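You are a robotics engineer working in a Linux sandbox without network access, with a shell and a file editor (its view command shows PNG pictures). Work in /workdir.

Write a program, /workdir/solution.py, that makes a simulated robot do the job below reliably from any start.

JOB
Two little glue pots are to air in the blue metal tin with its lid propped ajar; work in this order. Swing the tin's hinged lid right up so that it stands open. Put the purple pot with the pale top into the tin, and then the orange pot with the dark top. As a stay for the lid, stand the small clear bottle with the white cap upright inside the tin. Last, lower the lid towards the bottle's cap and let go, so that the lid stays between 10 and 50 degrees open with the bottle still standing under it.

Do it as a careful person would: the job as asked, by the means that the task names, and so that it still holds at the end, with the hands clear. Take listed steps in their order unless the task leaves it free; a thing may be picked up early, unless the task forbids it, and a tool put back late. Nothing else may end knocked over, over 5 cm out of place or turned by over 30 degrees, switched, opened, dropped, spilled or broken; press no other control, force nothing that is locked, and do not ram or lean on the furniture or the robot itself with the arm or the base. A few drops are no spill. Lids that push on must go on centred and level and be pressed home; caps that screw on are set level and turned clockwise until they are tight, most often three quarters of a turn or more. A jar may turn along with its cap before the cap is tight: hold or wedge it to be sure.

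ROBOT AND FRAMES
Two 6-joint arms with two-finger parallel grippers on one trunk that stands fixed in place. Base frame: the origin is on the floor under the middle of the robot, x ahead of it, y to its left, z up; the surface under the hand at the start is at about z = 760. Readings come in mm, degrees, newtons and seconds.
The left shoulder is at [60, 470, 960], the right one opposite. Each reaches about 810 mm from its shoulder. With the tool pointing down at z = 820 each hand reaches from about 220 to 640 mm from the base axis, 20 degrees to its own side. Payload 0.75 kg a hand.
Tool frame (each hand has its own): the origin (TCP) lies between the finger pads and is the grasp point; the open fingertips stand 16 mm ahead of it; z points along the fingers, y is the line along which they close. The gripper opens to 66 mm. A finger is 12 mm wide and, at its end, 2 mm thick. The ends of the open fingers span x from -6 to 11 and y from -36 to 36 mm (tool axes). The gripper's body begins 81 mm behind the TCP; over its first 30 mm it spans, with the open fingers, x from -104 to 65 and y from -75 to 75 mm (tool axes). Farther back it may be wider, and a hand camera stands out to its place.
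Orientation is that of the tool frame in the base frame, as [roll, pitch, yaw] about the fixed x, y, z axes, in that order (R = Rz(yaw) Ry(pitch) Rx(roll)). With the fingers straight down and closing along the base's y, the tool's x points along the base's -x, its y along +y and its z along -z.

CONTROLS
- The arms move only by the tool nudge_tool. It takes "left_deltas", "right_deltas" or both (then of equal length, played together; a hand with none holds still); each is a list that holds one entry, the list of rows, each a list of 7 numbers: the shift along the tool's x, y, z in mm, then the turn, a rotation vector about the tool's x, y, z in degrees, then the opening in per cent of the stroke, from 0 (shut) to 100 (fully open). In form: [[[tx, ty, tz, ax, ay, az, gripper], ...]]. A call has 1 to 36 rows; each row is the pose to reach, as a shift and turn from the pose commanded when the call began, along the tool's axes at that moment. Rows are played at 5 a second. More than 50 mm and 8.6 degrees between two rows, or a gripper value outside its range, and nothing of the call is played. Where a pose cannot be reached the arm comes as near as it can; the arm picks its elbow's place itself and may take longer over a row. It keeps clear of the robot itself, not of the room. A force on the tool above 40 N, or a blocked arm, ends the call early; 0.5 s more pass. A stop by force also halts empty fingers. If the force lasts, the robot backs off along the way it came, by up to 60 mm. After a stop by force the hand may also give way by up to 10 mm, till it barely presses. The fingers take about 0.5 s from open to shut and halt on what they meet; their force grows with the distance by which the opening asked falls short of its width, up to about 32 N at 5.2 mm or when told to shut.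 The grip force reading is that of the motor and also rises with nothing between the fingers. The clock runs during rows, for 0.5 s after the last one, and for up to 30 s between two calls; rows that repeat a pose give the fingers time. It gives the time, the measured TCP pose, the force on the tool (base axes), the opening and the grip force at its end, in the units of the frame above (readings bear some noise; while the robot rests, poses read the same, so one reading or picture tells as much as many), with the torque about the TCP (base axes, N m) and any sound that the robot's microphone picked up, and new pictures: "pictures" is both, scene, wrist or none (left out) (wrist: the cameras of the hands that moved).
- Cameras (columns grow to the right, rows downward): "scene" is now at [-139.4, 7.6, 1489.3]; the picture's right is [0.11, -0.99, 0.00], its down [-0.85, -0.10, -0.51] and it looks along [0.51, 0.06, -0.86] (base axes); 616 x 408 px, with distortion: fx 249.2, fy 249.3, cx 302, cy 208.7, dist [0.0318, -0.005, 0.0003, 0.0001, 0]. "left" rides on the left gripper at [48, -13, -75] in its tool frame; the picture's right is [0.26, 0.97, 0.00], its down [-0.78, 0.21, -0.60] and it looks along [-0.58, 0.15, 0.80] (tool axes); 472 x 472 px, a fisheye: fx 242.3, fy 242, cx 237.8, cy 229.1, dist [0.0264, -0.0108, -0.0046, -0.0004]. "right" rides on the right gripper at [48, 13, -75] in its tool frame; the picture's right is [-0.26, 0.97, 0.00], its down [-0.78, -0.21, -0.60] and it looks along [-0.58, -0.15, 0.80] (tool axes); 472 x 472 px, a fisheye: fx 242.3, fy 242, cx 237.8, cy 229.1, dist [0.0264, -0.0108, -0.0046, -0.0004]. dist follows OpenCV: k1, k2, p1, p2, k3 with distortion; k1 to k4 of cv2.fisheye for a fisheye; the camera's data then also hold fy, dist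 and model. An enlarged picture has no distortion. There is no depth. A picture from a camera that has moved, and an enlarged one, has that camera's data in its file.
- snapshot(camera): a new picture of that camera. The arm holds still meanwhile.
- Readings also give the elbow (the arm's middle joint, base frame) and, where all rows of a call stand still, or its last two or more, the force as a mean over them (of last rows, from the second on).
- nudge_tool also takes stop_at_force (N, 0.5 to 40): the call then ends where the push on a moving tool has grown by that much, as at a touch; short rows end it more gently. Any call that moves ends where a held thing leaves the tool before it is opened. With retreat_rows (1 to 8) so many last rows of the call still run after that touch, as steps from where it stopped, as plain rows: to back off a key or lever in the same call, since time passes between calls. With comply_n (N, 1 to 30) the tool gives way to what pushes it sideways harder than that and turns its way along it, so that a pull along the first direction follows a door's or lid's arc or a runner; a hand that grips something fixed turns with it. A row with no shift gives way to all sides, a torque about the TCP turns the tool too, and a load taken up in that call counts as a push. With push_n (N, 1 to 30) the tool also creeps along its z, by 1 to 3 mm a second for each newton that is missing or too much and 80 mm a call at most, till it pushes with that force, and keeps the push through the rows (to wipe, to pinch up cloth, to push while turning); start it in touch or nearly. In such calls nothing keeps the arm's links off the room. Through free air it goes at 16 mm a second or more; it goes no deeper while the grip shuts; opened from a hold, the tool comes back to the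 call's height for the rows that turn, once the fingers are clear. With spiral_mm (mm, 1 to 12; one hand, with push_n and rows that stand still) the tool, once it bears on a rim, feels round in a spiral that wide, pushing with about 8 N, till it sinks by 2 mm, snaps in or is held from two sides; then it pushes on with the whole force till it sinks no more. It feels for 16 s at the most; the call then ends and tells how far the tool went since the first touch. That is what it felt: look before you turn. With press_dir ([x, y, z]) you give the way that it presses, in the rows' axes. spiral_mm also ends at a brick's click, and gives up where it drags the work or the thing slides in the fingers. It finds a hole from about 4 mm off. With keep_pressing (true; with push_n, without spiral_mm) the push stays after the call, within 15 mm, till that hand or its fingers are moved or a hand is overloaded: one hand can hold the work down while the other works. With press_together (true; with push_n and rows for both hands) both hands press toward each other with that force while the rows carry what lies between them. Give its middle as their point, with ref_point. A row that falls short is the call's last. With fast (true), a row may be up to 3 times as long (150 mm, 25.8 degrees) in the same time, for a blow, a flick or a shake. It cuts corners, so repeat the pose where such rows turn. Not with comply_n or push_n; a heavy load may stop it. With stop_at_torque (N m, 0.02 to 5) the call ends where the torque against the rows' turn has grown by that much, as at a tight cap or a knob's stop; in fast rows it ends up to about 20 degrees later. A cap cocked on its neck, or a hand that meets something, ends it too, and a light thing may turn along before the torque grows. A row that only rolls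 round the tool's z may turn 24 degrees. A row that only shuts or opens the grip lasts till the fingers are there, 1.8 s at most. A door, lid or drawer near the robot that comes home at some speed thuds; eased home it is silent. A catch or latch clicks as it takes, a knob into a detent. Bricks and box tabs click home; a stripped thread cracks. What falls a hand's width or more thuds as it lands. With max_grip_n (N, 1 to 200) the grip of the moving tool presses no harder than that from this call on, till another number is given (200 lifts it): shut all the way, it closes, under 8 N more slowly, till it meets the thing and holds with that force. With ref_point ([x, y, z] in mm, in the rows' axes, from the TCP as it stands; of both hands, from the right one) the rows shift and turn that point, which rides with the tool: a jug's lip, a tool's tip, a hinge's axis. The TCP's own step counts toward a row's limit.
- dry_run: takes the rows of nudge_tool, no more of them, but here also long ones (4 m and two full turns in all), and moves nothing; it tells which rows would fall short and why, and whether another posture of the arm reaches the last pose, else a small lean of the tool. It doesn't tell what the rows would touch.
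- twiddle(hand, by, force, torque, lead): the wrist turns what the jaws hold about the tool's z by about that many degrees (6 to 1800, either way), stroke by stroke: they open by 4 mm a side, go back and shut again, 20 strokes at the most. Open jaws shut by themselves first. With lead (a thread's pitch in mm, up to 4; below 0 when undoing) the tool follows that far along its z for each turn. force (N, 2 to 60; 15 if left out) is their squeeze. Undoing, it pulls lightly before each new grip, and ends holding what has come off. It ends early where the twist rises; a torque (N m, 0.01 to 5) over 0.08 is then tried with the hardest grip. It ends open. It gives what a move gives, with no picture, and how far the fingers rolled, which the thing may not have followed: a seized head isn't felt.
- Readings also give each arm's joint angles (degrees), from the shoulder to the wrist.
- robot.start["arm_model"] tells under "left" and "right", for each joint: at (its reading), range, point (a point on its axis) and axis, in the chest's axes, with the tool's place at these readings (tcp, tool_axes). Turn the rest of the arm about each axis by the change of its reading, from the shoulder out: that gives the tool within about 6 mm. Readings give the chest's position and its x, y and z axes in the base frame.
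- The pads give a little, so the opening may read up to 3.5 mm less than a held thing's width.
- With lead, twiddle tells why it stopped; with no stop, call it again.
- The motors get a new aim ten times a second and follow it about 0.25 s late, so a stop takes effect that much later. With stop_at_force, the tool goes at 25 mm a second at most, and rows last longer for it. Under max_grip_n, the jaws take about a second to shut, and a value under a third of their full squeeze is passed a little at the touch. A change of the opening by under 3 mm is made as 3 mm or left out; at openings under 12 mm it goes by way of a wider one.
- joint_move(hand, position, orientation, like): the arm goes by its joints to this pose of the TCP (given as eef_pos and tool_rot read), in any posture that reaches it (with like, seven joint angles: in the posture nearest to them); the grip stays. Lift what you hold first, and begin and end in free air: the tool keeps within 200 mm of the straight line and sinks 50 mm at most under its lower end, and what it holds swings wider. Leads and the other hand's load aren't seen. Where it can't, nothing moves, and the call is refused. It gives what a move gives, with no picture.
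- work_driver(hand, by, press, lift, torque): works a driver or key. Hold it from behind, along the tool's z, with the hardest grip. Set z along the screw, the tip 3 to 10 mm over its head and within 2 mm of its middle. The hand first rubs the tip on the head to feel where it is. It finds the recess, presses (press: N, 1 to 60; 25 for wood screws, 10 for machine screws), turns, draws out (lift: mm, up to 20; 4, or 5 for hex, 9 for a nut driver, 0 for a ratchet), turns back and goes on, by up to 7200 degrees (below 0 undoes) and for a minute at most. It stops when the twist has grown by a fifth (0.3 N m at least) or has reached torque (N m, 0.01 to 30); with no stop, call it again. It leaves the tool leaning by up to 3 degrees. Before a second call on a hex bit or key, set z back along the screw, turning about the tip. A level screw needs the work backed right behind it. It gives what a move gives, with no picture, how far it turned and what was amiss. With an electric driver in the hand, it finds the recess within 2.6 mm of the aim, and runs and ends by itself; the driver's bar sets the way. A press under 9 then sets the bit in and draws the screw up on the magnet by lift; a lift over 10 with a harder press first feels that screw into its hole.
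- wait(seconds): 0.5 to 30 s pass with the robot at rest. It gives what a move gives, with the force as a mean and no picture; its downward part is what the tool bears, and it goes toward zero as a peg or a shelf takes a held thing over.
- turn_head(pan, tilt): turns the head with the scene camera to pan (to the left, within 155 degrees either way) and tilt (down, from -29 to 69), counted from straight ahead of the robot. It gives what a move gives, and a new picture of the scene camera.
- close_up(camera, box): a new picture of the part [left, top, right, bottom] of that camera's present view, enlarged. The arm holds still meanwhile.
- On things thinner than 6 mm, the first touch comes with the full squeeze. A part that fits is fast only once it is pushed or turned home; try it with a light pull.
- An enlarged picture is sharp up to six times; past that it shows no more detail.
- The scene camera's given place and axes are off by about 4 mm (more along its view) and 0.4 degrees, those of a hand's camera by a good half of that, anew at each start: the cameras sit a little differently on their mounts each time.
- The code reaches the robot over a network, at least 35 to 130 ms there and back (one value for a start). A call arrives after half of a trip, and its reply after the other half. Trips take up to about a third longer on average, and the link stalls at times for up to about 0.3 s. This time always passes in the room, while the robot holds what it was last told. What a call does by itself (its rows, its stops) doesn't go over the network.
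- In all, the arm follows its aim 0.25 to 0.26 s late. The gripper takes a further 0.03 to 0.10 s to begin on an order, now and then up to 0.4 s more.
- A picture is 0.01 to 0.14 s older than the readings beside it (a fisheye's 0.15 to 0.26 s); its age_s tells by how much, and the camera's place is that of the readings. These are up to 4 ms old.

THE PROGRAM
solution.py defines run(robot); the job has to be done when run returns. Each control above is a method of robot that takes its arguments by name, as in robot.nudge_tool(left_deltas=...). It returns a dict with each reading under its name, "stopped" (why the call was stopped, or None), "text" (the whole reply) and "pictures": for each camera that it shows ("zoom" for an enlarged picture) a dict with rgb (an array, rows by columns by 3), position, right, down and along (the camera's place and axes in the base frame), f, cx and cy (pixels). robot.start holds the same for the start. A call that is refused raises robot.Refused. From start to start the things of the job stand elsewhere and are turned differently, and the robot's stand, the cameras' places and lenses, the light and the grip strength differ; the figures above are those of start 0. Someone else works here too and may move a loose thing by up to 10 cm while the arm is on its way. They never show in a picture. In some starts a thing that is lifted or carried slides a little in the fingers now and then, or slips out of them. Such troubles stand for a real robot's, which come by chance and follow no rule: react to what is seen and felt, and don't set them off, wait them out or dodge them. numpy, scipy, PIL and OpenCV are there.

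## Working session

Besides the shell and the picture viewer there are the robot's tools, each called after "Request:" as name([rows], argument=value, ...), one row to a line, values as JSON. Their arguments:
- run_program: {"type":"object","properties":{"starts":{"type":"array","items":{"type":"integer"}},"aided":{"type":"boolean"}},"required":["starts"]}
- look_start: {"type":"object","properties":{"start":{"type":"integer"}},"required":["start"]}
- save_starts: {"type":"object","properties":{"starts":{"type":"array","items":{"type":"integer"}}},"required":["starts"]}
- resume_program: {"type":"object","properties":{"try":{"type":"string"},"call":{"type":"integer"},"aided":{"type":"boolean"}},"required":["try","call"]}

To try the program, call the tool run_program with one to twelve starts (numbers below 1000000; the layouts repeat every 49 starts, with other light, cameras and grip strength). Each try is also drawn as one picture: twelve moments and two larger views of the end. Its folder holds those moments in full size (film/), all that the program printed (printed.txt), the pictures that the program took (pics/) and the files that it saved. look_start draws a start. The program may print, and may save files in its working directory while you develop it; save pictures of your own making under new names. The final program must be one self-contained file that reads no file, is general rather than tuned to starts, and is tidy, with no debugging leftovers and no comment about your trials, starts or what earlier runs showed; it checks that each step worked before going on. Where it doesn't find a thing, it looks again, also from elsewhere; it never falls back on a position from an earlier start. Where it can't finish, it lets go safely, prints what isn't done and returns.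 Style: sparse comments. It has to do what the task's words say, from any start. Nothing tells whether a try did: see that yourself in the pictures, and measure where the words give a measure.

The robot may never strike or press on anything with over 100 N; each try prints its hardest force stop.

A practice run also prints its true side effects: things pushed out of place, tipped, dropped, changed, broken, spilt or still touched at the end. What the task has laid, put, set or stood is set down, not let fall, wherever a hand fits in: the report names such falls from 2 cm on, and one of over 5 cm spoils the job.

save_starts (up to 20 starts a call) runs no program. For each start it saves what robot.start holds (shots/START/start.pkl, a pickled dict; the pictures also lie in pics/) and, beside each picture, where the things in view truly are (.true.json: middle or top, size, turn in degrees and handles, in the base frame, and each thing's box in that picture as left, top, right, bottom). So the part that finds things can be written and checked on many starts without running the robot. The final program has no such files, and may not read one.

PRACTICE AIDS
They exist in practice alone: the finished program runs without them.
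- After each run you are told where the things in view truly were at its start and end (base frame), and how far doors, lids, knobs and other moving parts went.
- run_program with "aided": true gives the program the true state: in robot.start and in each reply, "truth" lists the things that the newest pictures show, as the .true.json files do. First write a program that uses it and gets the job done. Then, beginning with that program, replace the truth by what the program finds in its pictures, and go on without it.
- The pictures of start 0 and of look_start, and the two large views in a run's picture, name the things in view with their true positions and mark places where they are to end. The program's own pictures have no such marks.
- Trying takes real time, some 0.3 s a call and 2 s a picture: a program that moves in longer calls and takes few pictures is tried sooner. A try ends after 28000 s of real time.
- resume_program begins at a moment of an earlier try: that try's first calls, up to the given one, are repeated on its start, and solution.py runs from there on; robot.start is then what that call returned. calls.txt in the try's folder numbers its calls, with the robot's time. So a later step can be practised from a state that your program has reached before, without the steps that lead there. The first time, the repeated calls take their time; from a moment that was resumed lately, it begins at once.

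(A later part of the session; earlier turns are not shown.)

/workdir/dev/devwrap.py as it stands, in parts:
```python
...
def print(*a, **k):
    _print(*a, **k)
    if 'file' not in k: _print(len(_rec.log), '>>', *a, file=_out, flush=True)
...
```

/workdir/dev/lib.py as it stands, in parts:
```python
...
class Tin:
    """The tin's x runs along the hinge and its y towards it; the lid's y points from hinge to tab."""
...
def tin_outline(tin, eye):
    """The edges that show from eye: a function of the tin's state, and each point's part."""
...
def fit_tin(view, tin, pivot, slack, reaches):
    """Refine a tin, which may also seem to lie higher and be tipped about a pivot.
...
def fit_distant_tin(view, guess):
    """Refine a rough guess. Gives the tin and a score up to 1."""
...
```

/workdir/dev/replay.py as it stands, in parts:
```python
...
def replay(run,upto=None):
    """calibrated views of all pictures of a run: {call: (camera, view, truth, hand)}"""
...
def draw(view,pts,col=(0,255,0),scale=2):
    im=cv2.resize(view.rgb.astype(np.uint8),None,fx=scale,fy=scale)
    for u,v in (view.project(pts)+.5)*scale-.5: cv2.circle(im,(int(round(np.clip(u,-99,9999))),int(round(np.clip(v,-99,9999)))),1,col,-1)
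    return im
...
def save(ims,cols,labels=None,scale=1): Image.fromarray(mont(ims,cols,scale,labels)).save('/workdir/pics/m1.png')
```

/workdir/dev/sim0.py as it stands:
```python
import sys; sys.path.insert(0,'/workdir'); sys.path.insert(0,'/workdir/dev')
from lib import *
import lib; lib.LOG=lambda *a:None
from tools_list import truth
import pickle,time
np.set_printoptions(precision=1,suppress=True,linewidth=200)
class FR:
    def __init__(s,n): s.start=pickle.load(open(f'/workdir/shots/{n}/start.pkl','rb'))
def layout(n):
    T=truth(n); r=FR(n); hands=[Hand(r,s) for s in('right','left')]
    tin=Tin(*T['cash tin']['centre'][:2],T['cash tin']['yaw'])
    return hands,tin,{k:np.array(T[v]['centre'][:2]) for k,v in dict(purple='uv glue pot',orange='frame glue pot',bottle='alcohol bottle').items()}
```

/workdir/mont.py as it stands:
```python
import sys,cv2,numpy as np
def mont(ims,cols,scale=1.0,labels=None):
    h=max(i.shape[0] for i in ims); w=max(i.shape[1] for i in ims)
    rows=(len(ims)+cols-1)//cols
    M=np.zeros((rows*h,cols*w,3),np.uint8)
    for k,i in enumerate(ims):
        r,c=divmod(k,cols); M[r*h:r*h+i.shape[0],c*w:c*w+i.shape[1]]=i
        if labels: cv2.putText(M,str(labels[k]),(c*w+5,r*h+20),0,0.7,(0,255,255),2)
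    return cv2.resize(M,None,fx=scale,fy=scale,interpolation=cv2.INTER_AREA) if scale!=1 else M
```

Request:
run_program(starts=[219,230,231,232,233,234,235,236,237,238], aided=true)

```text
start 219: the program ran to its end; ended at 352 s after 159 calls; force stops 0; side effects: none; picture: runs/021_start219/film.png
truly, at the start (base frame, mm): cash tin lid middle [423.0, -25.0, 832.0], turned to -0.0 degrees (shut 0.0, open 105.0); uv glue pot middle [344.0, -313.0, 769.0], turned 164.0 degrees; cash tin middle [423.0, -24.0, 795.0], turned -10.0 degrees; frame glue pot middle [481.0, -301.0, 769.0], turned -72.0 degrees; alcohol bottle middle [384.0, 130.0, 808.0], turned 168.0 degrees; lid middle [384.0, 130.0, 852.0], turned 168.0 degrees; screen heating plate plug middle [565.0, 220.0, 802.0], turned 90.0 degrees
truly, at the end (base frame, mm): cash tin lid middle [423.0, -22.0, 861.0], turned to 19.1 degrees (shut 0.0, open 105.0); uv glue pot middle [424.0, -25.0, 773.0], turned 163.0 degrees; cash tin middle [422.0, -26.0, 795.0], turned -10.0 degrees; frame glue pot middle [471.0, -15.0, 773.0], turned -73.0 degrees; alcohol bottle middle [353.0, -33.0, 812.0], turned -180.0 degrees; nylon spudger middle [330.0, 650.0, 762.0], turned 90.0 degrees; opening pick middle [402.0, 650.0, 760.0], turned 90.0 degrees; uv curing lamp plug middle [565.0, 520.0, 802.0], turned 90.0 degrees; wireless charging pad plug middle [565.0, 370.0, 802.0], turned 90.0 degrees; opening pick middle [402.0, 710.0, 760.0], turned 90.0 degrees; steel screw dish middle [550.0, -400.0, 767.0], turned 90.0 degrees; ultrasonic bath plug middle [565.0, 710.0, 802.0], turned 90.0 degrees
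truly, parts that move: cash tin lid turns from 0 (shut) to 105 (open) degrees: -0 at the start, -0 to 105 on the way, 19.1 at the end; parts box lid turns from 0 (shut) to 150 (open) degrees: -0 at the start, -0 to -0 on the way, -0 at the end; curing lamp lid turns from 0 (shut) to 105 (open) degrees: -0 at the start, -0 to -0 on the way, -0 at the end; black swivel cap turns from 0 (shut) to 360 (open) degrees: -2.8 at the start, -2.8 to -2.8 on the way, -2.8 at the end; blower bulb slides from 0 (shut) to 14 (open) mm: -0 at the start, -0 to -0 on the way, -0 at the end; purple tweezers leg turns from 0 (shut) to 1 (open) degrees: -0 at the start, -0 to -0 on the way, -0 at the end
Done: the lid rests on the bottle, 19 degrees open.

start 230: the program ran to its end; ended at 303 s after 140 calls; force stops 0; side effects: none; picture: runs/021_start230/film.png
truly, at the start (base frame, mm): cash tin lid middle [414.0, -42.0, 832.0], turned to -0.0 degrees (shut 0.0, open 105.0); uv glue pot middle [313.0, -221.0, 769.0], turned -133.0 degrees; cash tin middle [415.0, -42.0, 795.0], turned -87.0 degrees; frame glue pot middle [394.0, -409.0, 769.0], turned 12.0 degrees; alcohol bottle middle [396.0, 135.0, 808.0], turned 16.0 degrees; lid middle [396.0, 135.0, 852.0], turned 16.0 degrees; screen heating plate plug middle [565.0, 220.0, 802.0], turned 90.0 degrees
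truly, at the end (base frame, mm): cash tin lid middle [418.0, -42.0, 862.0], turned to 19.7 degrees (shut 0.0, open 105.0); uv glue pot middle [414.0, -41.0, 773.0], turned -134.0 degrees; cash tin middle [413.0, -43.0, 795.0], turned -87.0 degrees; frame glue pot middle [399.0, -87.0, 773.0], turned 23.0 degrees; alcohol bottle middle [394.0, 22.0, 812.0], turned 20.0 degrees; nylon spudger middle [330.0, 650.0, 762.0], turned 90.0 degrees; opening pick middle [402.0, 650.0, 760.0], turned 90.0 degrees; uv curing lamp plug middle [565.0, 520.0, 802.0], turned 90.0 degrees; opening pick middle [402.0, 710.0, 760.0], turned 90.0 degrees; wireless charging pad plug middle [565.0, 370.0, 802.0], turned 90.0 degrees; steel screw dish middle [550.0, -400.0, 767.0], turned 90.0 degrees; ultrasonic bath plug middle [565.0, 710.0, 802.0], turned 90.0 degrees
truly, parts that move: cash tin lid turns from 0 (shut) to 105 (open) degrees: -0 at the start, -0 to 105 on the way, 19.7 at the end; parts box lid turns from 0 (shut) to 150 (open) degrees: -0 at the start, -0 to -0 on the way, -0 at the end; blower bulb slides from 0 (shut) to 14 (open) mm: -0 at the start, -0 to -0 on the way, -0 at the end; black swivel cap turns from 0 (shut) to 360 (open) degrees: -2.8 at the start, -2.8 to -2.8 on the way, -2.8 at the end
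Done: the lid rests on the bottle, 20 degrees open.

start 231: the program ran to its end; ended at 314 s after 148 calls; force stops 0; side effects: none; picture: runs/021_start231/film.png
truly, at the start (base frame, mm): cash tin lid middle [410.0, -74.0, 832.0], turned to -0.0 degrees (shut 0.0, open 105.0); uv glue pot middle [271.0, -313.0, 769.0], turned -161.0 degrees; cash tin middle [409.0, -73.0, 795.0], turned 61.0 degrees; frame glue pot middle [375.0, -364.0, 769.0], turned -34.0 degrees; alcohol bottle middle [387.0, 112.0, 808.0], turned -122.0 degrees; lid middle [387.0, 112.0, 852.0], turned -122.0 degrees; screen heating plate plug middle [565.0, 220.0, 802.0], turned 90.0 degrees
truly, at the end (base frame, mm): cash tin lid middle [345.0, -60.0, 867.0], turned to 23.6 degrees (shut 0.0, open 105.0); uv glue pot middle [366.0, -74.0, 773.0], turned -177.0 degrees; cash tin middle [351.0, -64.0, 795.0], turned 60.0 degrees; frame glue pot middle [318.0, -121.0, 773.0], turned -20.0 degrees; alcohol bottle middle [372.0, -25.0, 812.0], turned -78.0 degrees; nylon spudger middle [330.0, 650.0, 762.0], turned 90.0 degrees; opening pick middle [402.0, 650.0, 760.0], turned 90.0 degrees; uv curing lamp plug middle [565.0, 520.0, 802.0], turned 90.0 degrees; opening pick middle [402.0, 710.0, 760.0], turned 90.0 degrees; wireless charging pad plug middle [565.0, 370.0, 802.0], turned 90.0 degrees; steel screw dish middle [550.0, -400.0, 767.0], turned 90.0 degrees; ultrasonic bath plug middle [565.0, 710.0, 802.0], turned 90.0 degrees
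truly, parts that move: cash tin lid turns from 0 (shut) to 105 (open) degrees: -0 at the start, -0 to 105 on the way, 23.6 at the end; parts box lid turns from 0 (shut) to 150 (open) degrees: -0 at the start, -0 to -0 on the way, -0 at the end; blower bulb slides from 0 (shut) to 14 (open) mm: -0 at the start, -0 to -0 on the way, -0 at the end; purple tweezers leg turns from 0 (shut) to 1 (open) degrees: -0 at the start, -0 to -0 on the way, -0 at the end; black swivel cap turns from 0 (shut) to 360 (open) degrees: -2.8 at the start, -2.8 to -2.8 on the way, -2.8 at the end
Trying to open the lid: the tin is not where it was.
Done: the lid rests on the bottle, 23 degrees open.

start 232: the program ran to its end; ended at 296 s after 135 calls; force stops 0; side effects: none; picture: runs/021_start232/film.png
truly, at the start (base frame, mm): cash tin lid middle [433.0, -189.0, 832.0], turned to -0.0 degrees (shut 0.0, open 105.0); uv glue pot middle [313.0, -400.0, 769.0], turned 179.0 degrees; cash tin middle [432.0, -190.0, 795.0], turned 115.0 degrees; frame glue pot middle [396.0, -388.0, 769.0], turned 61.0 degrees; alcohol bottle middle [394.0, 84.0, 808.0], turned 34.0 degrees; uv curing lamp plug middle [565.0, 470.0, 802.0], turned 90.0 degrees; opening pick middle [401.0, 600.0, 760.0], turned 90.0 degrees; wireless charging pad plug middle [565.0, 320.0, 802.0], turned 90.0 degrees; nylon spudger middle [330.0, 600.0, 762.0], turned 90.0 degrees; ultrasonic bath plug middle [565.0, 660.0, 802.0], turned 90.0 degrees; opening pick middle [401.0, 660.0, 760.0], turned 90.0 degrees; uv curing lamp cord middle [637.0, 435.0, 778.0]; steel screw dish middle [550.0, -450.0, 767.0], turned 90.0 degrees; ultrasonic bath cord middle [649.0, 622.0, 777.0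]
truly, at the end (base frame, mm): cash tin lid middle [432.0, -191.0, 857.0], turned to 16.6 degrees (shut 0.0, open 105.0); cash tin middle [434.0, -190.0, 795.0], turned 115.0 degrees; alcohol bottle middle [466.0, -177.0, 812.0], turned 50.0 degrees; nylon spudger middle [330.0, 600.0, 762.0], turned 90.0 degrees; opening pick middle [401.0, 600.0, 760.0], turned 90.0 degrees; opening pick middle [401.0, 660.0, 760.0], turned 90.0 degrees; uv curing lamp plug middle [565.0, 470.0, 802.0], turned 90.0 degrees; steel screw dish middle [550.0, -450.0, 767.0], turned 90.0 degrees; ultrasonic bath plug middle [565.0, 660.0, 802.0], turned 90.0 degrees; wireless charging pad plug middle [565.0, 320.0, 802.0], turned 90.0 degrees
truly, parts that move: cash tin lid turns from 0 (shut) to 105 (open) degrees: -0 at the start, -0 to 105 on the way, 16.6 at the end; parts box lid turns from 0 (shut) to 150 (open) degrees: -0 at the start, -0 to -0 on the way, -0 at the end; blower bulb slides from 0 (shut) to 14 (open) mm: -0 at the start, -0 to -0 on the way, -0 at the end; steel tweezers leg turns from 0 (shut) to 1 (open) degrees: -0 at the start, -0 to -0 on the way, -0 at the end; purple tweezers leg turns from 0 (shut) to 1 (open) degrees: -0 at the start, -0 to -0 on the way, -0 at the end
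Done: the lid rests on the bottle, 16 degrees open.

start 233: the program ran to its end; ended at 300 s after 138 calls; force stops 0; side effects: none; picture: runs/021_start233/film.png
truly, at the start (base frame, mm): cash tin lid middle [432.0, -63.0, 832.0], turned to -0.0 degrees (shut 0.0, open 105.0); uv glue pot middle [276.0, -267.0, 769.0], turned -117.0 degrees; cash tin middle [433.0, -64.0, 795.0], turned -121.0 degrees; frame glue pot middle [425.0, -276.0, 769.0], turned 138.0 degrees; alcohol bottle middle [402.0, 143.0, 808.0], turned 176.0 degrees; lid middle [402.0, 143.0, 852.0], turned 176.0 degrees; screen heating plate plug middle [565.0, 220.0, 802.0], turned 90.0 degrees
truly, at the end (base frame, mm): cash tin lid middle [434.0, -64.0, 854.0], turned to 14.2 degrees (shut 0.0, open 105.0); uv glue pot middle [421.0, -82.0, 773.0], turned -87.0 degrees; cash tin middle [432.0, -63.0, 795.0], turned -121.0 degrees; frame glue pot middle [412.0, -26.0, 773.0], turned 152.0 degrees; alcohol bottle middle [421.0, 22.0, 812.0], turned -168.0 degrees; nylon spudger middle [330.0, 650.0, 762.0], turned 90.0 degrees; opening pick middle [402.0, 650.0, 760.0], turned 90.0 degrees; uv curing lamp plug middle [565.0, 520.0, 802.0], turned 90.0 degrees; opening pick middle [402.0, 710.0, 760.0], turned 90.0 degrees; wireless charging pad plug middle [565.0, 370.0, 802.0], turned 90.0 degrees; steel screw dish middle [550.0, -400.0, 767.0], turned 90.0 degrees
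truly, parts that move: cash tin lid turns from 0 (shut) to 105 (open) degrees: -0 at the start, -0 to 105 on the way, 14.2 at the end; parts box lid turns from 0 (shut) to 150 (open) degrees: -0 at the start, -0 to -0 on the way, -0 at the end; blower bulb slides from 0 (shut) to 14 (open) mm: -0 at the start, -0 to -0 on the way, -0 at the end
Done: the lid rests on the bottle, 14 degrees open.

start 234: the program ran to its end; ended at 552 s after 231 calls; force stops 0; side effects: none; picture: runs/021_start234/film.png
truly, at the start (base frame, mm): cash tin lid middle [416.0, -128.0, 832.0], turned to -0.0 degrees (shut 0.0, open 105.0); uv glue pot middle [334.0, -318.0, 769.0], turned -1.0 degrees; cash tin middle [415.0, -127.0, 795.0], turned 57.0 degrees; frame glue pot middle [369.0, -415.0, 769.0], turned -155.0 degrees; alcohol bottle middle [389.0, 90.0, 808.0], turned 70.0 degrees; uv curing lamp plug middle [565.0, 470.0, 802.0], turned 90.0 degrees; opening pick middle [401.0, 600.0, 760.0], turned 90.0 degrees; wireless charging pad plug middle [565.0, 320.0, 802.0], turned 90.0 degrees; nylon spudger middle [330.0, 600.0, 762.0], turned 90.0 degrees; ultrasonic bath plug middle [565.0, 660.0, 802.0], turned 90.0 degrees; opening pick middle [401.0, 660.0, 760.0], turned 90.0 degrees; steel screw dish middle [550.0, -450.0, 767.0], turned 90.0 degrees; uv curing lamp cord middle [637.0, 435.0, 778.0]; ultrasonic bath cord middle [649.0, 622.0, 777.0]
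truly, at the end (base frame, mm): cash tin lid middle [411.0, -123.0, 861.0], turned to 19.5 degrees (shut 0.0, open 105.0); uv glue pot middle [417.0, -155.0, 773.0], turned -36.0 degrees; cash tin middle [415.0, -126.0, 795.0], turned 58.0 degrees; frame glue pot middle [362.0, -172.0, 773.0], turned -156.0 degrees; alcohol bottle middle [453.0, -97.0, 812.0], turned -7.0 degrees; nylon spudger middle [330.0, 600.0, 762.0], turned 90.0 degrees; opening pick middle [401.0, 600.0, 760.0], turned 90.0 degrees; opening pick middle [401.0, 660.0, 760.0], turned 90.0 degrees; uv curing lamp plug middle [565.0, 470.0, 802.0], turned 90.0 degrees; steel screw dish middle [550.0, -450.0, 767.0], turned 90.0 degrees; ultrasonic bath plug middle [565.0, 660.0, 802.0], turned 90.0 degrees; wireless charging pad plug middle [565.0, 320.0, 802.0], turned 90.0 degrees
truly, parts that move: cash tin lid turns from 0 (shut) to 105 (open) degrees: -0 at the start, -0 to 105 on the way, 19.5 at the end; parts box lid turns from 0 (shut) to 150 (open) degrees: -0 at the start, -0 to -0 on the way, -0 at the end; black swivel cap turns from 0 (shut) to 360 (open) degrees: -2.8 at the start, -2.8 to -2.8 on the way, -2.8 at the end; blower bulb slides from 0 (shut) to 14 (open) mm: -0 at the start, -0 to -0 on the way, -0 at the end; purple tweezers leg turns from 0 (shut) to 1 (open) degrees: -0 at the start, -0 to -0 on the way, -0 at the end
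Trying to put the bottle into the tin: the right hand has lost its hold.
Trying to put the bottle into the tin: the bottle is not where it should be.
Trying to put the bottle into the tin: the right hand drifted as it closed.
Done: the lid rests on the bottle, 19 degrees open.

start 235: the program ran to its end; ended at 331 s after 157 calls; force stops 0; side effects: none; picture: runs/021_start235/film.png
truly, at the start (base frame, mm): cash tin lid middle [459.0, -136.0, 832.0], turned to -0.0 degrees (shut 0.0, open 105.0); uv glue pot middle [314.0, -304.0, 769.0], turned -128.0 degrees; cash tin middle [458.0, -136.0, 795.0], turned 98.0 degrees; frame glue pot middle [322.0, -197.0, 769.0], turned -168.0 degrees; alcohol bottle middle [416.0, 131.0, 808.0], turned 151.0 degrees; uv curing lamp plug middle [565.0, 520.0, 802.0], turned 90.0 degrees; wireless charging pad plug middle [565.0, 370.0, 802.0], turned 90.0 degrees; opening pick middle [401.0, 650.0, 760.0], turned 90.0 degrees; nylon spudger middle [330.0, 650.0, 762.0], turned 90.0 degrees; uv curing lamp cord middle [637.0, 485.0, 778.0]; ultrasonic bath plug middle [565.0, 710.0, 802.0], turned 90.0 degrees; opening pick middle [401.0, 710.0, 760.0], turned 90.0 degrees; lid middle [416.0, 131.0, 852.0], turned 151.0 degrees; screen heating plate plug middle [565.0, 220.0, 802.0], turned 90.0 degrees; steel screw dish middle [550.0, -400.0, 767.0], turned 90.0 degrees; wireless charging pad cord middle [638.0, 334.0, 778.0]
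truly, at the end (base frame, mm): cash tin lid middle [453.0, -137.0, 867.0], turned to 23.5 degrees (shut 0.0, open 105.0); uv glue pot middle [478.0, -157.0, 773.0], turned -113.0 degrees; cash tin middle [459.0, -136.0, 795.0], turned 98.0 degrees; frame glue pot middle [457.0, -116.0, 773.0], turned 177.0 degrees; alcohol bottle middle [448.0, -58.0, 812.0], turned 137.0 degrees; nylon spudger middle [330.0, 650.0, 762.0], turned 90.0 degrees; opening pick middle [401.0, 650.0, 760.0], turned 90.0 degrees; uv curing lamp plug middle [565.0, 520.0, 802.0], turned 90.0 degrees; opening pick middle [401.0, 710.0, 760.0], turned 90.0 degrees; wireless charging pad plug middle [565.0, 370.0, 802.0], turned 90.0 degrees; steel screw dish middle [550.0, -400.0, 767.0], turned 90.0 degrees; ultrasonic bath plug middle [565.0, 710.0, 802.0], turned 90.0 degrees
truly, parts that move: cash tin lid turns from 0 (shut) to 105 (open) degrees: -0 at the start, -0 to 105 on the way, 23.5 at the end; parts box lid turns from 0 (shut) to 150 (open) degrees: -0 at the start, -0 to -0 on the way, -0 at the end; blower bulb slides from 0 (shut) to 14 (open) mm: -0 at the start, -0 to -0 on the way, -0 at the end; purple tweezers leg turns from 0 (shut) to 1 (open) degrees: -0 at the start, -0 to -0 on the way, -0 at the end; green swivel cap turns from 0 (shut) to 360 (open) degrees: -2.9 at the start, -2.9 to -2.9 on the way, -2.9 at the end; black swivel cap turns from 0 (shut) to 360 (open) degrees: -2.8 at the start, -2.8 to -2.8 on the way, -2.8 at the end
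Done: the lid rests on the bottle, 23 degrees open.

start 236: the program ran to its end; ended at 288 s after 136 calls; force stops 0; side effects: none; picture: runs/021_start236/film.png
truly, at the start (base frame, mm): cash tin lid middle [437.0, -98.0, 832.0], turned to -0.0 degrees (shut 0.0, open 105.0); uv glue pot middle [431.0, -329.0, 769.0], turned -41.0 degrees; cash tin middle [436.0, -98.0, 795.0], turned 95.0 degrees; frame glue pot middle [419.0, -269.0, 769.0], turned 118.0 degrees; alcohol bottle middle [382.0, 141.0, 808.0], turned -37.0 degrees; lid middle [382.0, 141.0, 852.0], turned -37.0 degrees; screen heating plate plug middle [565.0, 220.0, 802.0], turned 90.0 degrees
truly, at the end (base frame, mm): cash tin lid middle [431.0, -98.0, 868.0], turned to 23.8 degrees (shut 0.0, open 105.0); uv glue pot middle [457.0, -116.0, 773.0], turned -87.0 degrees; cash tin middle [437.0, -98.0, 795.0], turned 96.0 degrees; frame glue pot middle [450.0, -52.0, 773.0], turned 104.0 degrees; alcohol bottle middle [427.0, -10.0, 812.0], turned -67.0 degrees; nylon spudger middle [330.0, 650.0, 762.0], turned 90.0 degrees; opening pick middle [401.0, 650.0, 760.0], turned 90.0 degrees; uv curing lamp plug middle [565.0, 520.0, 802.0], turned 90.0 degrees; wireless charging pad plug middle [565.0, 370.0, 802.0], turned 90.0 degrees; opening pick middle [401.0, 710.0, 760.0], turned 90.0 degrees; steel screw dish middle [550.0, -400.0, 767.0], turned 90.0 degrees; ultrasonic bath plug middle [565.0, 710.0, 802.0], turned 90.0 degrees
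truly, parts that move: cash tin lid turns from 0 (shut) to 105 (open) degrees: -0 at the start, -0 to 105 on the way, 23.8 at the end; parts box lid turns from 0 (shut) to 150 (open) degrees: -0 at the start, -0 to -0 on the way, -0 at the end; blower bulb slides from 0 (shut) to 14 (open) mm: -0 at the start, -0 to -0 on the way, -0 at the end; purple tweezers leg turns from 0 (shut) to 1 (open) degrees: -0 at the start, -0 to -0 on the way, -0 at the end; steel tweezers leg turns from 0 (shut) to 1 (open) degrees: -0 at the start, -0 to -0 on the way, -0 at the end; black swivel cap turns from 0 (shut) to 360 (open) degrees: -2.8 at the start, -2.8 to -2.8 on the way, -2.8 at the end; white phone side key slides from 0 (shut) to 1 (open) mm: -0 at the start, -0 to -0 on the way, -0 at the end
Done: the lid rests on the bottle, 23 degrees open.

start 237: the program ran to its end; ended at 515 s after 246 calls; force stops 0; side effects: none; picture: runs/021_start237/film.png
truly, at the start (base frame, mm): cash tin lid middle [465.0, -112.0, 832.0], turned to -0.0 degrees (shut 0.0, open 105.0); uv glue pot middle [363.0, -434.0, 769.0], turned 48.0 degrees; cash tin middle [465.0, -113.0, 795.0], turned 162.0 degrees; frame glue pot middle [347.0, -350.0, 769.0], turned -77.0 degrees; alcohol bottle middle [415.0, 87.0, 808.0], turned -115.0 degrees; lid middle [415.0, 87.0, 852.0], turned -115.0 degrees; screen heating plate plug middle [565.0, 170.0, 802.0], turned 90.0 degrees
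truly, at the end (base frame, mm): cash tin lid middle [459.0, -124.0, 862.0], turned to 19.8 degrees (shut 0.0, open 105.0); uv glue pot middle [438.0, -114.0, 773.0], turned 48.0 degrees; cash tin middle [460.0, -120.0, 795.0], turned 162.0 degrees; frame glue pot middle [455.0, -61.0, 773.0], turned -61.0 degrees; alcohol bottle middle [405.0, -86.0, 812.0], turned -99.0 degrees; nylon spudger middle [330.0, 600.0, 762.0], turned 90.0 degrees; opening pick middle [401.0, 600.0, 760.0], turned 90.0 degrees; opening pick middle [401.0, 660.0, 760.0], turned 90.0 degrees; uv curing lamp plug middle [565.0, 470.0, 802.0], turned 90.0 degrees; steel screw dish middle [550.0, -450.0, 767.0], turned 90.0 degrees; ultrasonic bath plug middle [565.0, 660.0, 802.0], turned 90.0 degrees; wireless charging pad plug middle [565.0, 320.0, 802.0], turned 90.0 degrees
truly, parts that move: cash tin lid turns from 0 (shut) to 105 (open) degrees: -0 at the start, -0 to 105 on the way, 19.8 at the end; parts box lid turns from 0 (shut) to 150 (open) degrees: -0 at the start, -0 to -0 on the way, -0 at the end; blower bulb slides from 0 (shut) to 14 (open) mm: -0 at the start, -0 to -0 on the way, -0 at the end; steel tweezers leg turns from 0 (shut) to 1 (open) degrees: -0 at the start, -0 to -0 on the way, -0 at the end; purple tweezers leg turns from 0 (shut) to 1 (open) degrees: -0 at the start, -0 to -0 on the way, -0 at the end; black swivel cap turns from 0 (shut) to 360 (open) degrees: -2.8 at the start, -2.8 to -2.8 on the way, -2.8 at the end
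Trying to open the lid: the tin is not where it was.
Trying to open the lid: the tin is not where it was.
Trying to lower the lid onto the bottle: the tin is not where it was.
Trying to lower the lid onto the bottle: the right hand closed to 0 mm instead of 50.
Trying to lower the lid onto the bottle: the tin is not where it was.
Trying to lower the lid onto the bottle: the right hand closed to 0 mm instead of 50.
Trying to lower the lid onto the bottle: the tin is not where it was.
Trying to lower the lid onto the bottle: the right hand closed to 0 mm instead of 50.
Trying to lower the lid onto the bottle: the right hand closed to 0 mm instead of 50.
Done: the lid rests on the bottle, 20 degrees open.

start 238: the program ran to its end; ended at 306 s after 137 calls; force stops 0; side effects: none; picture: runs/021_start238/film.png
truly, at the start (base frame, mm): cash tin lid middle [442.0, -187.0, 832.0], turned to -0.0 degrees (shut 0.0, open 105.0); uv glue pot middle [402.0, -441.0, 769.0], turned 160.0 degrees; cash tin middle [442.0, -188.0, 795.0], turned -178.0 degrees; frame glue pot middle [427.0, -355.0, 769.0], turned 54.0 degrees; alcohol bottle middle [399.0, 86.0, 808.0], turned 73.0 degrees; nylon spudger middle [330.0, 600.0, 762.0], turned 90.0 degrees; opening pick middle [402.0, 600.0, 760.0], turned 90.0 degrees; uv curing lamp plug middle [565.0, 470.0, 802.0], turned 90.0 degrees; steel screw dish middle [550.0, -450.0, 767.0], turned 90.0 degrees
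truly, at the end (base frame, mm): cash tin lid middle [442.0, -191.0, 857.0], turned to 16.7 degrees (shut 0.0, open 105.0); uv glue pot middle [400.0, -170.0, 773.0], turned -169.0 degrees; cash tin middle [442.0, -189.0, 795.0], turned -178.0 degrees; frame glue pot middle [353.0, -192.0, 773.0], turned 130.0 degrees; alcohol bottle middle [461.0, -155.0, 812.0], turned 72.0 degrees; nylon spudger middle [330.0, 600.0, 762.0], turned 90.0 degrees; opening pick middle [402.0, 600.0, 760.0], turned 90.0 degrees; opening pick middle [402.0, 660.0, 760.0], turned 90.0 degrees; uv curing lamp plug middle [565.0, 470.0, 802.0], turned 90.0 degrees; steel screw dish middle [550.0, -450.0, 767.0], turned 90.0 degrees; ultrasonic bath plug middle [565.0, 660.0, 802.0], turned 90.0 degrees; wireless charging pad plug middle [565.0, 320.0, 802.0], turned 90.0 degrees
truly, parts that move: cash tin lid turns from 0 (shut) to 105 (open) degrees: -0 at the start, -0 to 105 on the way, 16.7 at the end; parts box lid turns from 0 (shut) to 150 (open) degrees: -0 at the start, -0 to -0 on the way, -0 at the end; blower bulb slides from 0 (shut) to 14 (open) mm: -0 at the start, -0 to -0 on the way, -0 at the end; purple tweezers leg turns from 0 (shut) to 1 (open) degrees: -0 at the start, -0 to -0 on the way, -0 at the end; black swivel cap turns from 0 (shut) to 360 (open) degrees: -2.8 at the start, -2.8 to -2.8 on the way, -2.8 at the end
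Done: the lid rests on the bottle, 16 degrees open.
```

```bash
cd /workdir; grep -v "spot " runs/021_start237/log.txt | grep -v "T uv\|T frame\|T alc\|at thing\|width\|at floor\|NEXT" | cut -c1-170; echo; grep -v "spot " runs/021_start234/log.txt | awk '$1>=105 && $1<=215' | grep -v "NEXT\|T cash" | cut -c1-170
```

```text
1   T cash tin lid -0.00
1   T cash tin [465.0, -113.0, 795.0] 162.00 0
41 scene tin Tin(464.6,-113.3,161.3,0.0) 0.99
44 swing right -1 -0.00 [-24. -24. -24. -24. -24. -24. -24. -24.] 1.57
47 wrist tin Tin(463.4,-111.2,161.4,0.0) 0.30 all=0.98
49 wrist tin Tin(463.1,-111.3,161.3,0.0) 0.36 all=1.00
50 at tab [-0.   0.7 -0.2]
52   T cash tin lid 51.90
53   T cash tin lid 105.00
53 lid 104.00 [-0.4 -0.3  1.4] 50.00
58 scene tin Tin(462.1,-112.5,161.3,89.2) 0.77
59 scene tin Tin(462.4,-112.6,161.3,88.9) 0.81
62 swing right -1 -0.00 [-12. -12.] 0.35
64 wrist tin Tin(464.5,-109.3,161.4,88.5) -1.89 all=0.58
66 wrist tin Tin(470.8,-108.6,161.8,87.8) -0.74 all=0.37
66 >> Trying to open the lid: the tin is not where it was.
70 scene tin Tin(462.2,-112.7,161.5,88.7) 0.85
71 scene tin Tin(462.4,-112.4,161.2,89.2) 0.86
74 swing right -1 -0.00 [-36. -36.] 0.48
76 wrist tin Tin(462.5,-111.6,161.7,88.8) 0.88 all=0.45
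76 >> Trying to open the lid: the tin is not where it was.
79 scene tin Tin(462.3,-112.6,161.3,89.1) 0.84
80 scene tin Tin(462.2,-112.5,161.3,89.1) 0.86
83 carry purple pot right 3.37 [ 361.5 -429.9  780.5   30.     0.     0. ] [ 443.8 -103.7  784.5   30.     0.     0. ] 7 886.06
91   T cash tin lid 97.80
94 wrist tin Tin(463.3,-113.2,161.2,89.1) -0.56 all=0.97
104 scene tin Tin(462.2,-112.4,161.2,89.6) 0.78
105 scene tin Tin(462.2,-112.5,161.3,89.1) 0.89
107 carry orange pot right 5.16 [ 343.9 -346.   780.9   60.    10.     0. ] [458.6 -52.5 784.9  75.   10.    0. ] 6 968.05
118 wrist tin Tin(463.8,-113.0,161.2,89.1) -0.84 all=1.00
128 scene tin Tin(462.2,-112.4,161.2,89.5) 0.79
129 scene tin Tin(462.1,-112.5,161.3,89.1) 0.87
130 carry bottle left 3.67 [416.3  86.2 822.1 -60.   28.    0. ] [404.7 -74.5 826.1 -45.   28.    0. ] 2 919.08
132 fit bottle 0.94 [415.5  87.2 760. ] 0.00 1.65
134 fit bottle 0.90 [412.7  90.1 760. ] 0.00 19.88
139 wrist tin Tin(464.1,-115.2,161.2,89.0) -0.54 all=0.93
141   T cash tin lid 97.90
145 fit bottle 0.88 [410.2 -79.2 764. ] 0.00 -45.19
149 scene tin Tin(462.2,-112.4,161.1,89.8) 0.75
150 scene tin Tin(462.3,-112.4,161.3,89.1) 0.88
151 swing right -1 -0.00 [-56. -48. -36. -24. -24.] 0.96
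153 wrist tin Tin(466.4,-107.9,161.7,89.4) -0.93 all=0.46
153 >> Trying to lower the lid onto the bottle: the tin is not where it was.
156 scene tin Tin(462.2,-112.5,161.2,89.4) 0.82
157 scene tin Tin(462.2,-112.5,161.3,89.0) 0.85
158 swing right 1 0.00 [-48. -44. -32. -24. -24.] 1.13
160 wrist tin Tin(462.7,-110.5,161.2,88.6) -1.39 all=0.73
162 wrist tin Tin(462.9,-109.6,161.0,89.2) -2.88 all=0.73
163 at tab [0.3 0.4 0.4]
165 >> Trying to lower the lid onto the bottle: the right hand closed to 0 mm instead of 50.
171 scene tin Tin(462.2,-112.5,161.4,89.0) 0.84
172 scene tin Tin(462.2,-112.5,161.3,89.0) 0.86
173 swing right -1 -0.00 [-24. -24. -24. -24. -24.] 1.15
175 wrist tin Tin(460.4,-112.0,161.3,89.2) 0.01 all=0.50
175 >> Trying to lower the lid onto the bottle: the tin is not where it was.
178 scene tin Tin(462.2,-112.5,161.3,89.3) 0.84
179 scene tin Tin(462.2,-112.5,161.3,89.1) 0.85
180 swing right 1 0.00 [-12. -20. -20. -20. -20.] 1.17
182 wrist tin Tin(462.7,-111.1,161.0,88.9) -2.57 all=0.62
184 wrist tin Tin(462.9,-111.9,161.1,89.0) -2.89 all=0.68
185 at tab [-0.2  0.1  1.1]
187 >> Trying to lower the lid onto the bottle: the right hand closed to 0 mm instead of 50.
193 scene tin Tin(462.3,-112.7,161.2,89.3) 0.84
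194 scene tin Tin(462.3,-112.7,161.2,89.3) 0.84
195 swing right -1 -0.00 [-44. -44. -36. -24. -24.] 1.29
197 wrist tin Tin(464.7,-112.3,161.0,89.7) -1.09 all=0.42
197 >> Trying to lower the lid onto the bottle: the tin is not where it was.
200 scene tin Tin(462.2,-112.5,161.1,89.6) 0.76
201 scene tin Tin(462.3,-112.4,161.3,89.2) 0.88
202 swing right -1 -0.00 [  0.  -4. -16. -20. -20.] 1.31
204 wrist tin Tin(466.1,-111.5,161.7,89.0) -2.22 all=0.65
206 wrist tin Tin(468.1,-113.2,161.6,88.1) -1.21 all=0.70
207 at tab [-0.2 -0.2 -0.2]
209 >> Trying to lower the lid onto the bottle: the right hand closed to 0 mm instead of 50.
215 scene tin Tin(462.1,-112.5,161.4,88.9) 0.84
216 scene tin Tin(462.2,-112.5,161.3,89.0) 0.86
217 swing right 1 0.00 [-32. -32. -28. -24. -24.] 1.31
219 wrist tin Tin(463.7,-108.9,161.1,88.4) -3.06 all=0.61
221 wrist tin Tin(462.8,-111.9,161.0,89.1) -2.37 all=0.93
222 at tab [-0.3  0.7  0.3]
224 >> Trying to lower the lid onto the bottle: the right hand closed to 0 mm instead of 50.
230 scene tin Tin(462.2,-112.5,161.2,89.3) 0.83
231 scene tin Tin(462.2,-112.5,161.3,89.1) 0.85
232 swing right -1 -0.00 [-68. -56. -44. -32. -24.] 1.34
234 wrist tin Tin(459.6,-120.1,161.0,90.1) -4.83 all=0.72
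236 wrist tin Tin(457.1,-129.5,161.7,91.7) -2.28 all=0.94
237 at tab [-0.4  0.6  1.1]
238   T cash tin lid 97.80
239   T cash tin lid 45.50
239   T cash tin [463.0, -116.0, 795.0] 162.00 0
240   T cash tin lid 22.20
240   T cash tin [460.0, -120.0, 795.0] 162.00 0
240 lid 20.12 [ 0.3 -3.2 -3.7] 50.00
241   T cash tin lid 19.80
246 scene tin Tin(459.7,-120.3,161.9,19.7) 0.91
246 >> Done: the lid rests on the bottle, 20 degrees open.

107 scene tin Tin(411.6,-125.8,57.5,105.0) 0.69
108 scene tin Tin(410.7,-127.1,58.5,105.0) 0.74
110 scene tin Tin(410.7,-127.1,58.5,105.0) 0.74
111 scene tin Tin(410.7,-127.1,58.5,105.0) 0.74
112 scene tin Tin(410.7,-127.1,58.5,105.0) 0.74
115 scene tin Tin(411.7,-127.0,57.5,105.0) 0.93
117 carry orange pot right 5.48 [ 369.  -411.   779.3   30.   -15.     0. ] [ 365.  -171.4  783.3   30.   -15.     0. ] 3 882.87
122 at thing [-0.  -0.2 -0.8]
123 width 32.70
124   T frame glue pot [370.0, -415.0, 827.0]  0
125   T frame glue pot [364.0, -174.0, 867.0]  0
126 wrist tin Tin(412.4,-125.2,57.4,105.0) -1.18 all=1.00
127   T frame glue pot [363.0, -172.0, 781.0]  0
128   T frame glue pot [363.0, -172.0, 773.0]  0
128 at floor [ 0.7 -0.1 -1.7] 32.70
135 scene tin Tin(411.5,-125.8,57.5,105.0) 0.86
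136 carry bottle right 1.87 [279.2  95.8 821.9  45.   20.    0. ] [452.1 -96.3 825.9  45.   20.    0. ] 6 1021.04
139 fit bottle 0.96 [276.9  95.3 760. ] 0.00 -85.68
141 fit bottle 0.97 [277.5  94.9 760. ] 0.00 -92.01
142 at thing [-1.6  0.5 -0.6]
143   T alcohol bottle [279.0, 94.0, 808.0]  0
143 width 32.70
144   T alcohol bottle [258.0, 75.0, 860.0]  3
145   # nudge_tool ['stopped in row 7 (right hand): the held thing left the tool; the commanded pose is now the measured one']
145   T alcohol bottle [249.0, 50.0, 808.0]  0
145 >> Trying to put the bottle into the tin: the right hand has lost its hold.
151 scene tin Tin(411.6,-125.8,57.5,105.0) 0.63
152 scene tin Tin(410.3,-127.5,58.6,105.0) 0.74
154 scene tin Tin(410.3,-127.5,58.6,105.0) 0.74
155 scene tin Tin(410.3,-127.5,58.6,105.0) 0.74
156 scene tin Tin(410.3,-127.5,58.6,105.0) 0.74
159 scene tin Tin(412.2,-126.9,57.5,105.0) 0.90
161 carry bottle right 1.49 [250.2  51.6 821.5  30.   10.    0. ] [453.4 -96.8 825.5  45.   10.    0. ] 8 983.19
164 fit bottle 0.92 [247.8  50.4 760. ] 0.00 -95.85
166 fit bottle 0.22 [236.7  46.8 760. ] 0.00 -101.91
166 fit bottle 0.30 [239.8  48.  760. ] 0.00 -86.70
166 fallen bottle 0.71 [262.9  84.5 760. ] 43.00 209.11
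166 fit bottle 0.66 [262.9  84.5 760. ] 43.00 209.11
166 >> Trying to put the bottle into the tin: the bottle is not where it should be.
171 scene tin Tin(411.5,-125.8,57.5,105.0) 0.66
172 scene tin Tin(411.5,-125.6,58.5,105.0) 0.80
174 scene tin Tin(411.5,-125.6,58.5,105.0) 0.80
175 scene tin Tin(411.5,-125.6,58.5,105.0) 0.80
176 scene tin Tin(411.5,-125.6,58.5,105.0) 0.80
179 scene tin Tin(411.6,-127.1,57.5,105.0) 0.92
181 carry bottle right 1.83 [246.7  52.5 821.5 120.   10.    0. ] [ 423.8 -105.5  825.5   90.    10.     0. ] 6 1032.52
184 fit bottle 0.83 [247.3  51.4 760. ] 0.00 -93.54
186 fit bottle 0.92 [247.5  50.8 760. ] 0.00 -97.92
187 at thing [0.  0.6 1.7]
188   T alcohol bottle [248.0, 50.0, 808.0]  0
188 >> Trying to put the bottle into the tin: the right hand drifted as it closed.
195 scene tin Tin(411.7,-125.9,57.5,105.0) 0.66
196 scene tin Tin(411.5,-125.7,58.3,105.0) 0.81
197 carry bottle right 2.26 [245.5  53.1 821.  120.    0.    0. ] [450.5 -93.6 825.   90.    0.    0. ] 19 1028.72
200 fit bottle 0.88 [246.7  51.1 760. ] 0.00 -95.34
202 fit bottle 0.94 [246.3  50.6 760. ] 0.00 -93.08
203 at thing [0.6 1.  1.6]
204 width 32.70
205   T alcohol bottle [248.0, 50.0, 886.0]  0
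206   T alcohol bottle [225.0, -198.0, 1015.0]  0
207   T alcohol bottle [454.0, -98.0, 905.0]  0
208 wrist tin Tin(411.9,-125.4,57.6,105.0) -0.71 all=0.98
209   T alcohol bottle [453.0, -96.0, 820.0]  0
210   T alcohol bottle [453.0, -97.0, 812.0]  0
210 at floor [ 0.   0.3 -0.8] 32.70
214 fit bottle 0.87 [451. -97. 764.] 0.00 95.05
```

```bash
cd /workdir/dev; cat > h3.py <<'E'
from replay import *
V=replay('021_start237',165)
ims=[]
for c in (58,104):
    cam,view,T,h=V[c]
    for a in (105,98,91):
        g=Tin(463.1,-111.3,161.3,a)
        t,s=fit_distant_tin(view,g)
        print(c,a,t,s,fit_tin(view,g,np.array([g.x,g.y,830]),[20,20,10,10,5,.2,.2],(14,8,4,2))[2])
        if a!=98: ims.append(draw(view,tin_outline(t,view.eye)[0](t)[0],scale=1))
save(ims,2)
E
python h3.py | sed -E 's/([0-9]\.[0-9]{2})[0-9]+/\1/g'
```

```text
58 105 Tin(x=np.float64(462.39), y=np.float64(-113.09), yaw=161.36, angle=105.0) 0.63 {'tab': 0.33, 'body': 0.93, 'lid': 0.78, 'all': 0.80}
58 98 Tin(x=np.float64(462.24), y=np.float64(-113.14), yaw=161.05, angle=96.27) 0.58 {'tab': 0.16, 'body': 0.95, 'lid': 0.31, 'all': 0.58}
58 91 Tin(x=np.float64(462.15), y=np.float64(-112.49), yaw=161.29, angle=89.14) 0.75 {'tab': 0.3, 'body': 0.90, 'lid': 0.70, 'all': 0.75}
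104 105 Tin(x=np.float64(462.28), y=np.float64(-113.05), yaw=161.30, angle=105.0) 0.5 {'tab': 0.2, 'body': 0.94, 'lid': 0.43, 'all': 0.64}
104 98 Tin(x=np.float64(462.37), y=np.float64(-113.11), yaw=161.31, angle=97.87) 0.80 {'tab': 0.3, 'body': 0.94, 'lid': 0.78, 'all': 0.80}
104 91 Tin(x=np.float64(462.31), y=np.float64(-112.78), yaw=160.78, angle=89.93) 0.70 {'tab': 0.23, 'body': 0.89, 'lid': 0.62, 'all': 0.70}
```

View /workdir/pics/m1.png

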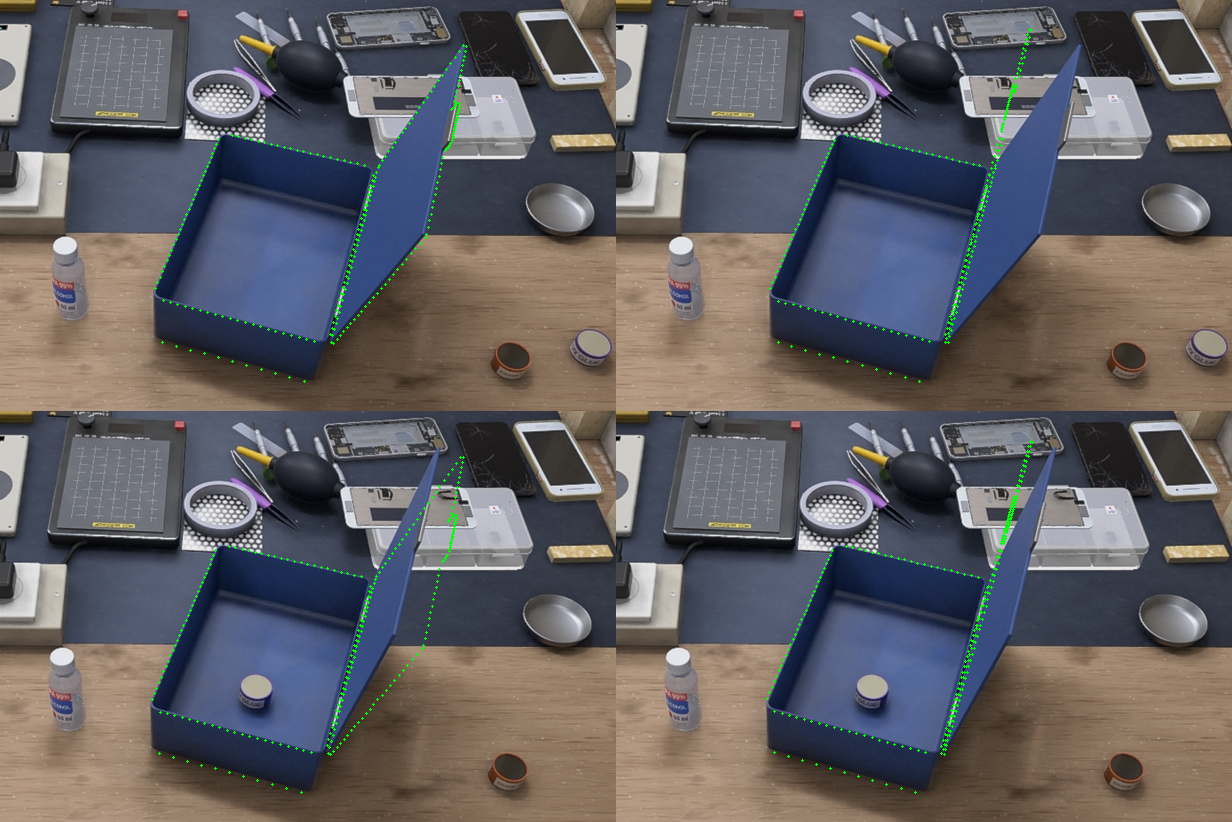

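```bash
cd /workdir/dev; cat mkset.py data.py; ls -la sets | head; ls ../runs | sed 's/_.*//' | uniq -c | tr '\n' ' '; df -h /workdir | tail -1; cat t17.py
```

```text
# cache calibrated scene zooms of the tin and wrist views with truth -> sets/RUN.pkl
from replay import *
import re,glob,os
os.makedirs('sets',exist_ok=True)
for d in sorted(sum((glob.glob(f'/workdir/runs/{p}*') for p in sys.argv[1:]),[])):
    run=d.split('/')[-1]
    if os.path.exists(f'sets/{run}.pkl') or not os.path.exists(d+'/log.pkl'): continue
    L=open(d+'/log.txt').read().split('\n'); V=replay(run); out=[]
    st,log=pickle.load(open(d+'/log.pkl','rb'))
    for c,(cam,v,T,h) in V.items():
        tags=[l.split(' ',1)[1] for l in L if l.startswith(f'{c} ') and not l.startswith(f'{c}   ')]
        pic=list(log[c-1][2]['pictures'].values())[0]
        tr={k:T[k] for k in ('cash tin','cash tin lid','uv glue pot','frame glue pot','alcohol bottle') if k in T}
        out.append(dict(run=run,call=c,cam=cam,pic=pic,frame=v.frame,tags=tags,truth=tr,tool=h.frame() if h else None,opening=h.opening if h else None))
    pickle.dump(out,open(f'sets/{run}.pkl','wb')); print(run,len(out),flush=True)
from replay import *
import glob,re
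def items(tag,runs='*'):
    for f in sorted(glob.glob(f'/workdir/dev/sets/{runs}.pkl')):
        for it in pickle.load(open(f,'rb')):
            if any(re.match(tag,t) for t in it['tags']):
                v=View(it['pic'],it['frame'])
                if it['tool'] is not None:
                    for sign in (-1,1): v.hide(apply(it['tool'],finger_corners(it['opening'],sign)))
                T=it['truth']; it['view']=v
                if 'cash tin' in T: it['tin']=Tin(*T['cash tin']['centre'][:2],T['cash tin']['yaw'],max(0,T['cash tin lid']['now']))
                yield it
total 507528
drwxr-xr-x 2 agent agent     4096 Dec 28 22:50 .
drwxr-xr-x 4 agent agent     4096 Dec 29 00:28 ..
-rw-r--r-- 1 agent agent 33001929 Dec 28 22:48 014_start12.pkl
-rw-r--r-- 1 agent agent 36136854 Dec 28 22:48 014_start20.pkl
-rw-r--r-- 1 agent agent 36046083 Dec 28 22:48 014_start33.pkl
-rw-r--r-- 1 agent agent 34609415 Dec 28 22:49 014_start8.pkl
-rw-r--r-- 1 agent agent 31479231 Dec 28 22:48 016_start102.pkl
-rw-r--r-- 1 agent agent 32421944 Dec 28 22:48 016_start105.pkl
-rw-r--r-- 1 agent agent 35193603 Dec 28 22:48 016_start113.pkl
      1 010      10 011       1 013       6 014       2 015      12 016       1 017      10 018       6 019       8 020      10 021 /dev/vda        252G  6.7G   75G   9% /
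from data import *
rng=np.random.default_rng(0); R={}
def multi(v,g,p,sl,ladder):
    fits=[]
    for r in ladder:
        fits.append(fit_tin(v,g,p,sl,r))
        if fits[-1][2]['all']>0.92: break
    return max(fits,key=lambda f:f[2]['all'])
for it in items('wrist tin','016*'):
    if it['run'].endswith('142') and it['call']>55: continue
    v=it['view']; m=re.match(r'wrist tin Tin\((.*?)\) (\S+) all=(\S+)',[t for t in it['tags'] if t.startswith('wrist')][0]); t=Tin(*map(float,m.group(1).split(',')))
    if abs(t.angle-it['tin'].angle)>5: continue
    if it['opening']<45: continue
    p=it['tool'][:3,3]
    ref=multi(v,t,p,[2,2,.5,0.01,.8,.2,.2],[(3,1.5),(5,3,1.5)])
    if ref[2]['all']<0.85: print(it['run'],it['call'],ref[2])
    tab=lambda t: apply(t.lid(),[TAB_PINCH])[0]
    for k in range(4):
        g=Tin(t.x+rng.normal()*2,t.y+rng.normal()*2,t.yaw+rng.normal()*.5,t.angle)
        for name,sl,lad in (('old',[1.2,1.2,.3,.01,.8,.2,.2],[(5,3,1.5)]),('m1',[1.2,1.2,.3,.01,.8,.2,.2],[(3,1.5),(5,3,1.5),(9,5,3,1.5)]),('m2',[2,2,.5,.01,.8,.2,.2],[(3,1.5),(5,3,1.5),(9,5,3,1.5)]),('m3',[2,2,.5,.01,.8,.2,.2],[(5,3,1.5,1.5),(3,1.5),(9,5,3,1.5),(7,4,2,1.5)])):
            f=multi(v,g,p,sl,lad)
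            R.setdefault(name,[]).append((norm(tab(f[0])+[0,0,f[1]]-tab(ref[0])-[0,0,ref[1]]),f[2]['all']))
            if name=='m2' and R[name][-1][0]>3: print('  ',it['run'],it['call'],t.angle,np.array(R[name][-1]),(tab(f[0])+[0,0,f[1]]-tab(ref[0])-[0,0,ref[1]])@t.lid()[:3,:3],(tab(g)-tab(t))@t.lid()[:3,:3])
for k,r in R.items():
    r=np.array(r); print(k,len(r),'err',np.percentile(r[:,0],[50,90,97,100]),'share',np.percentile(r[:,1],[0,3,10,50])*100,'bad accepted',((r[:,0]>2.5)&(r[:,1]>.6)).sum())
```

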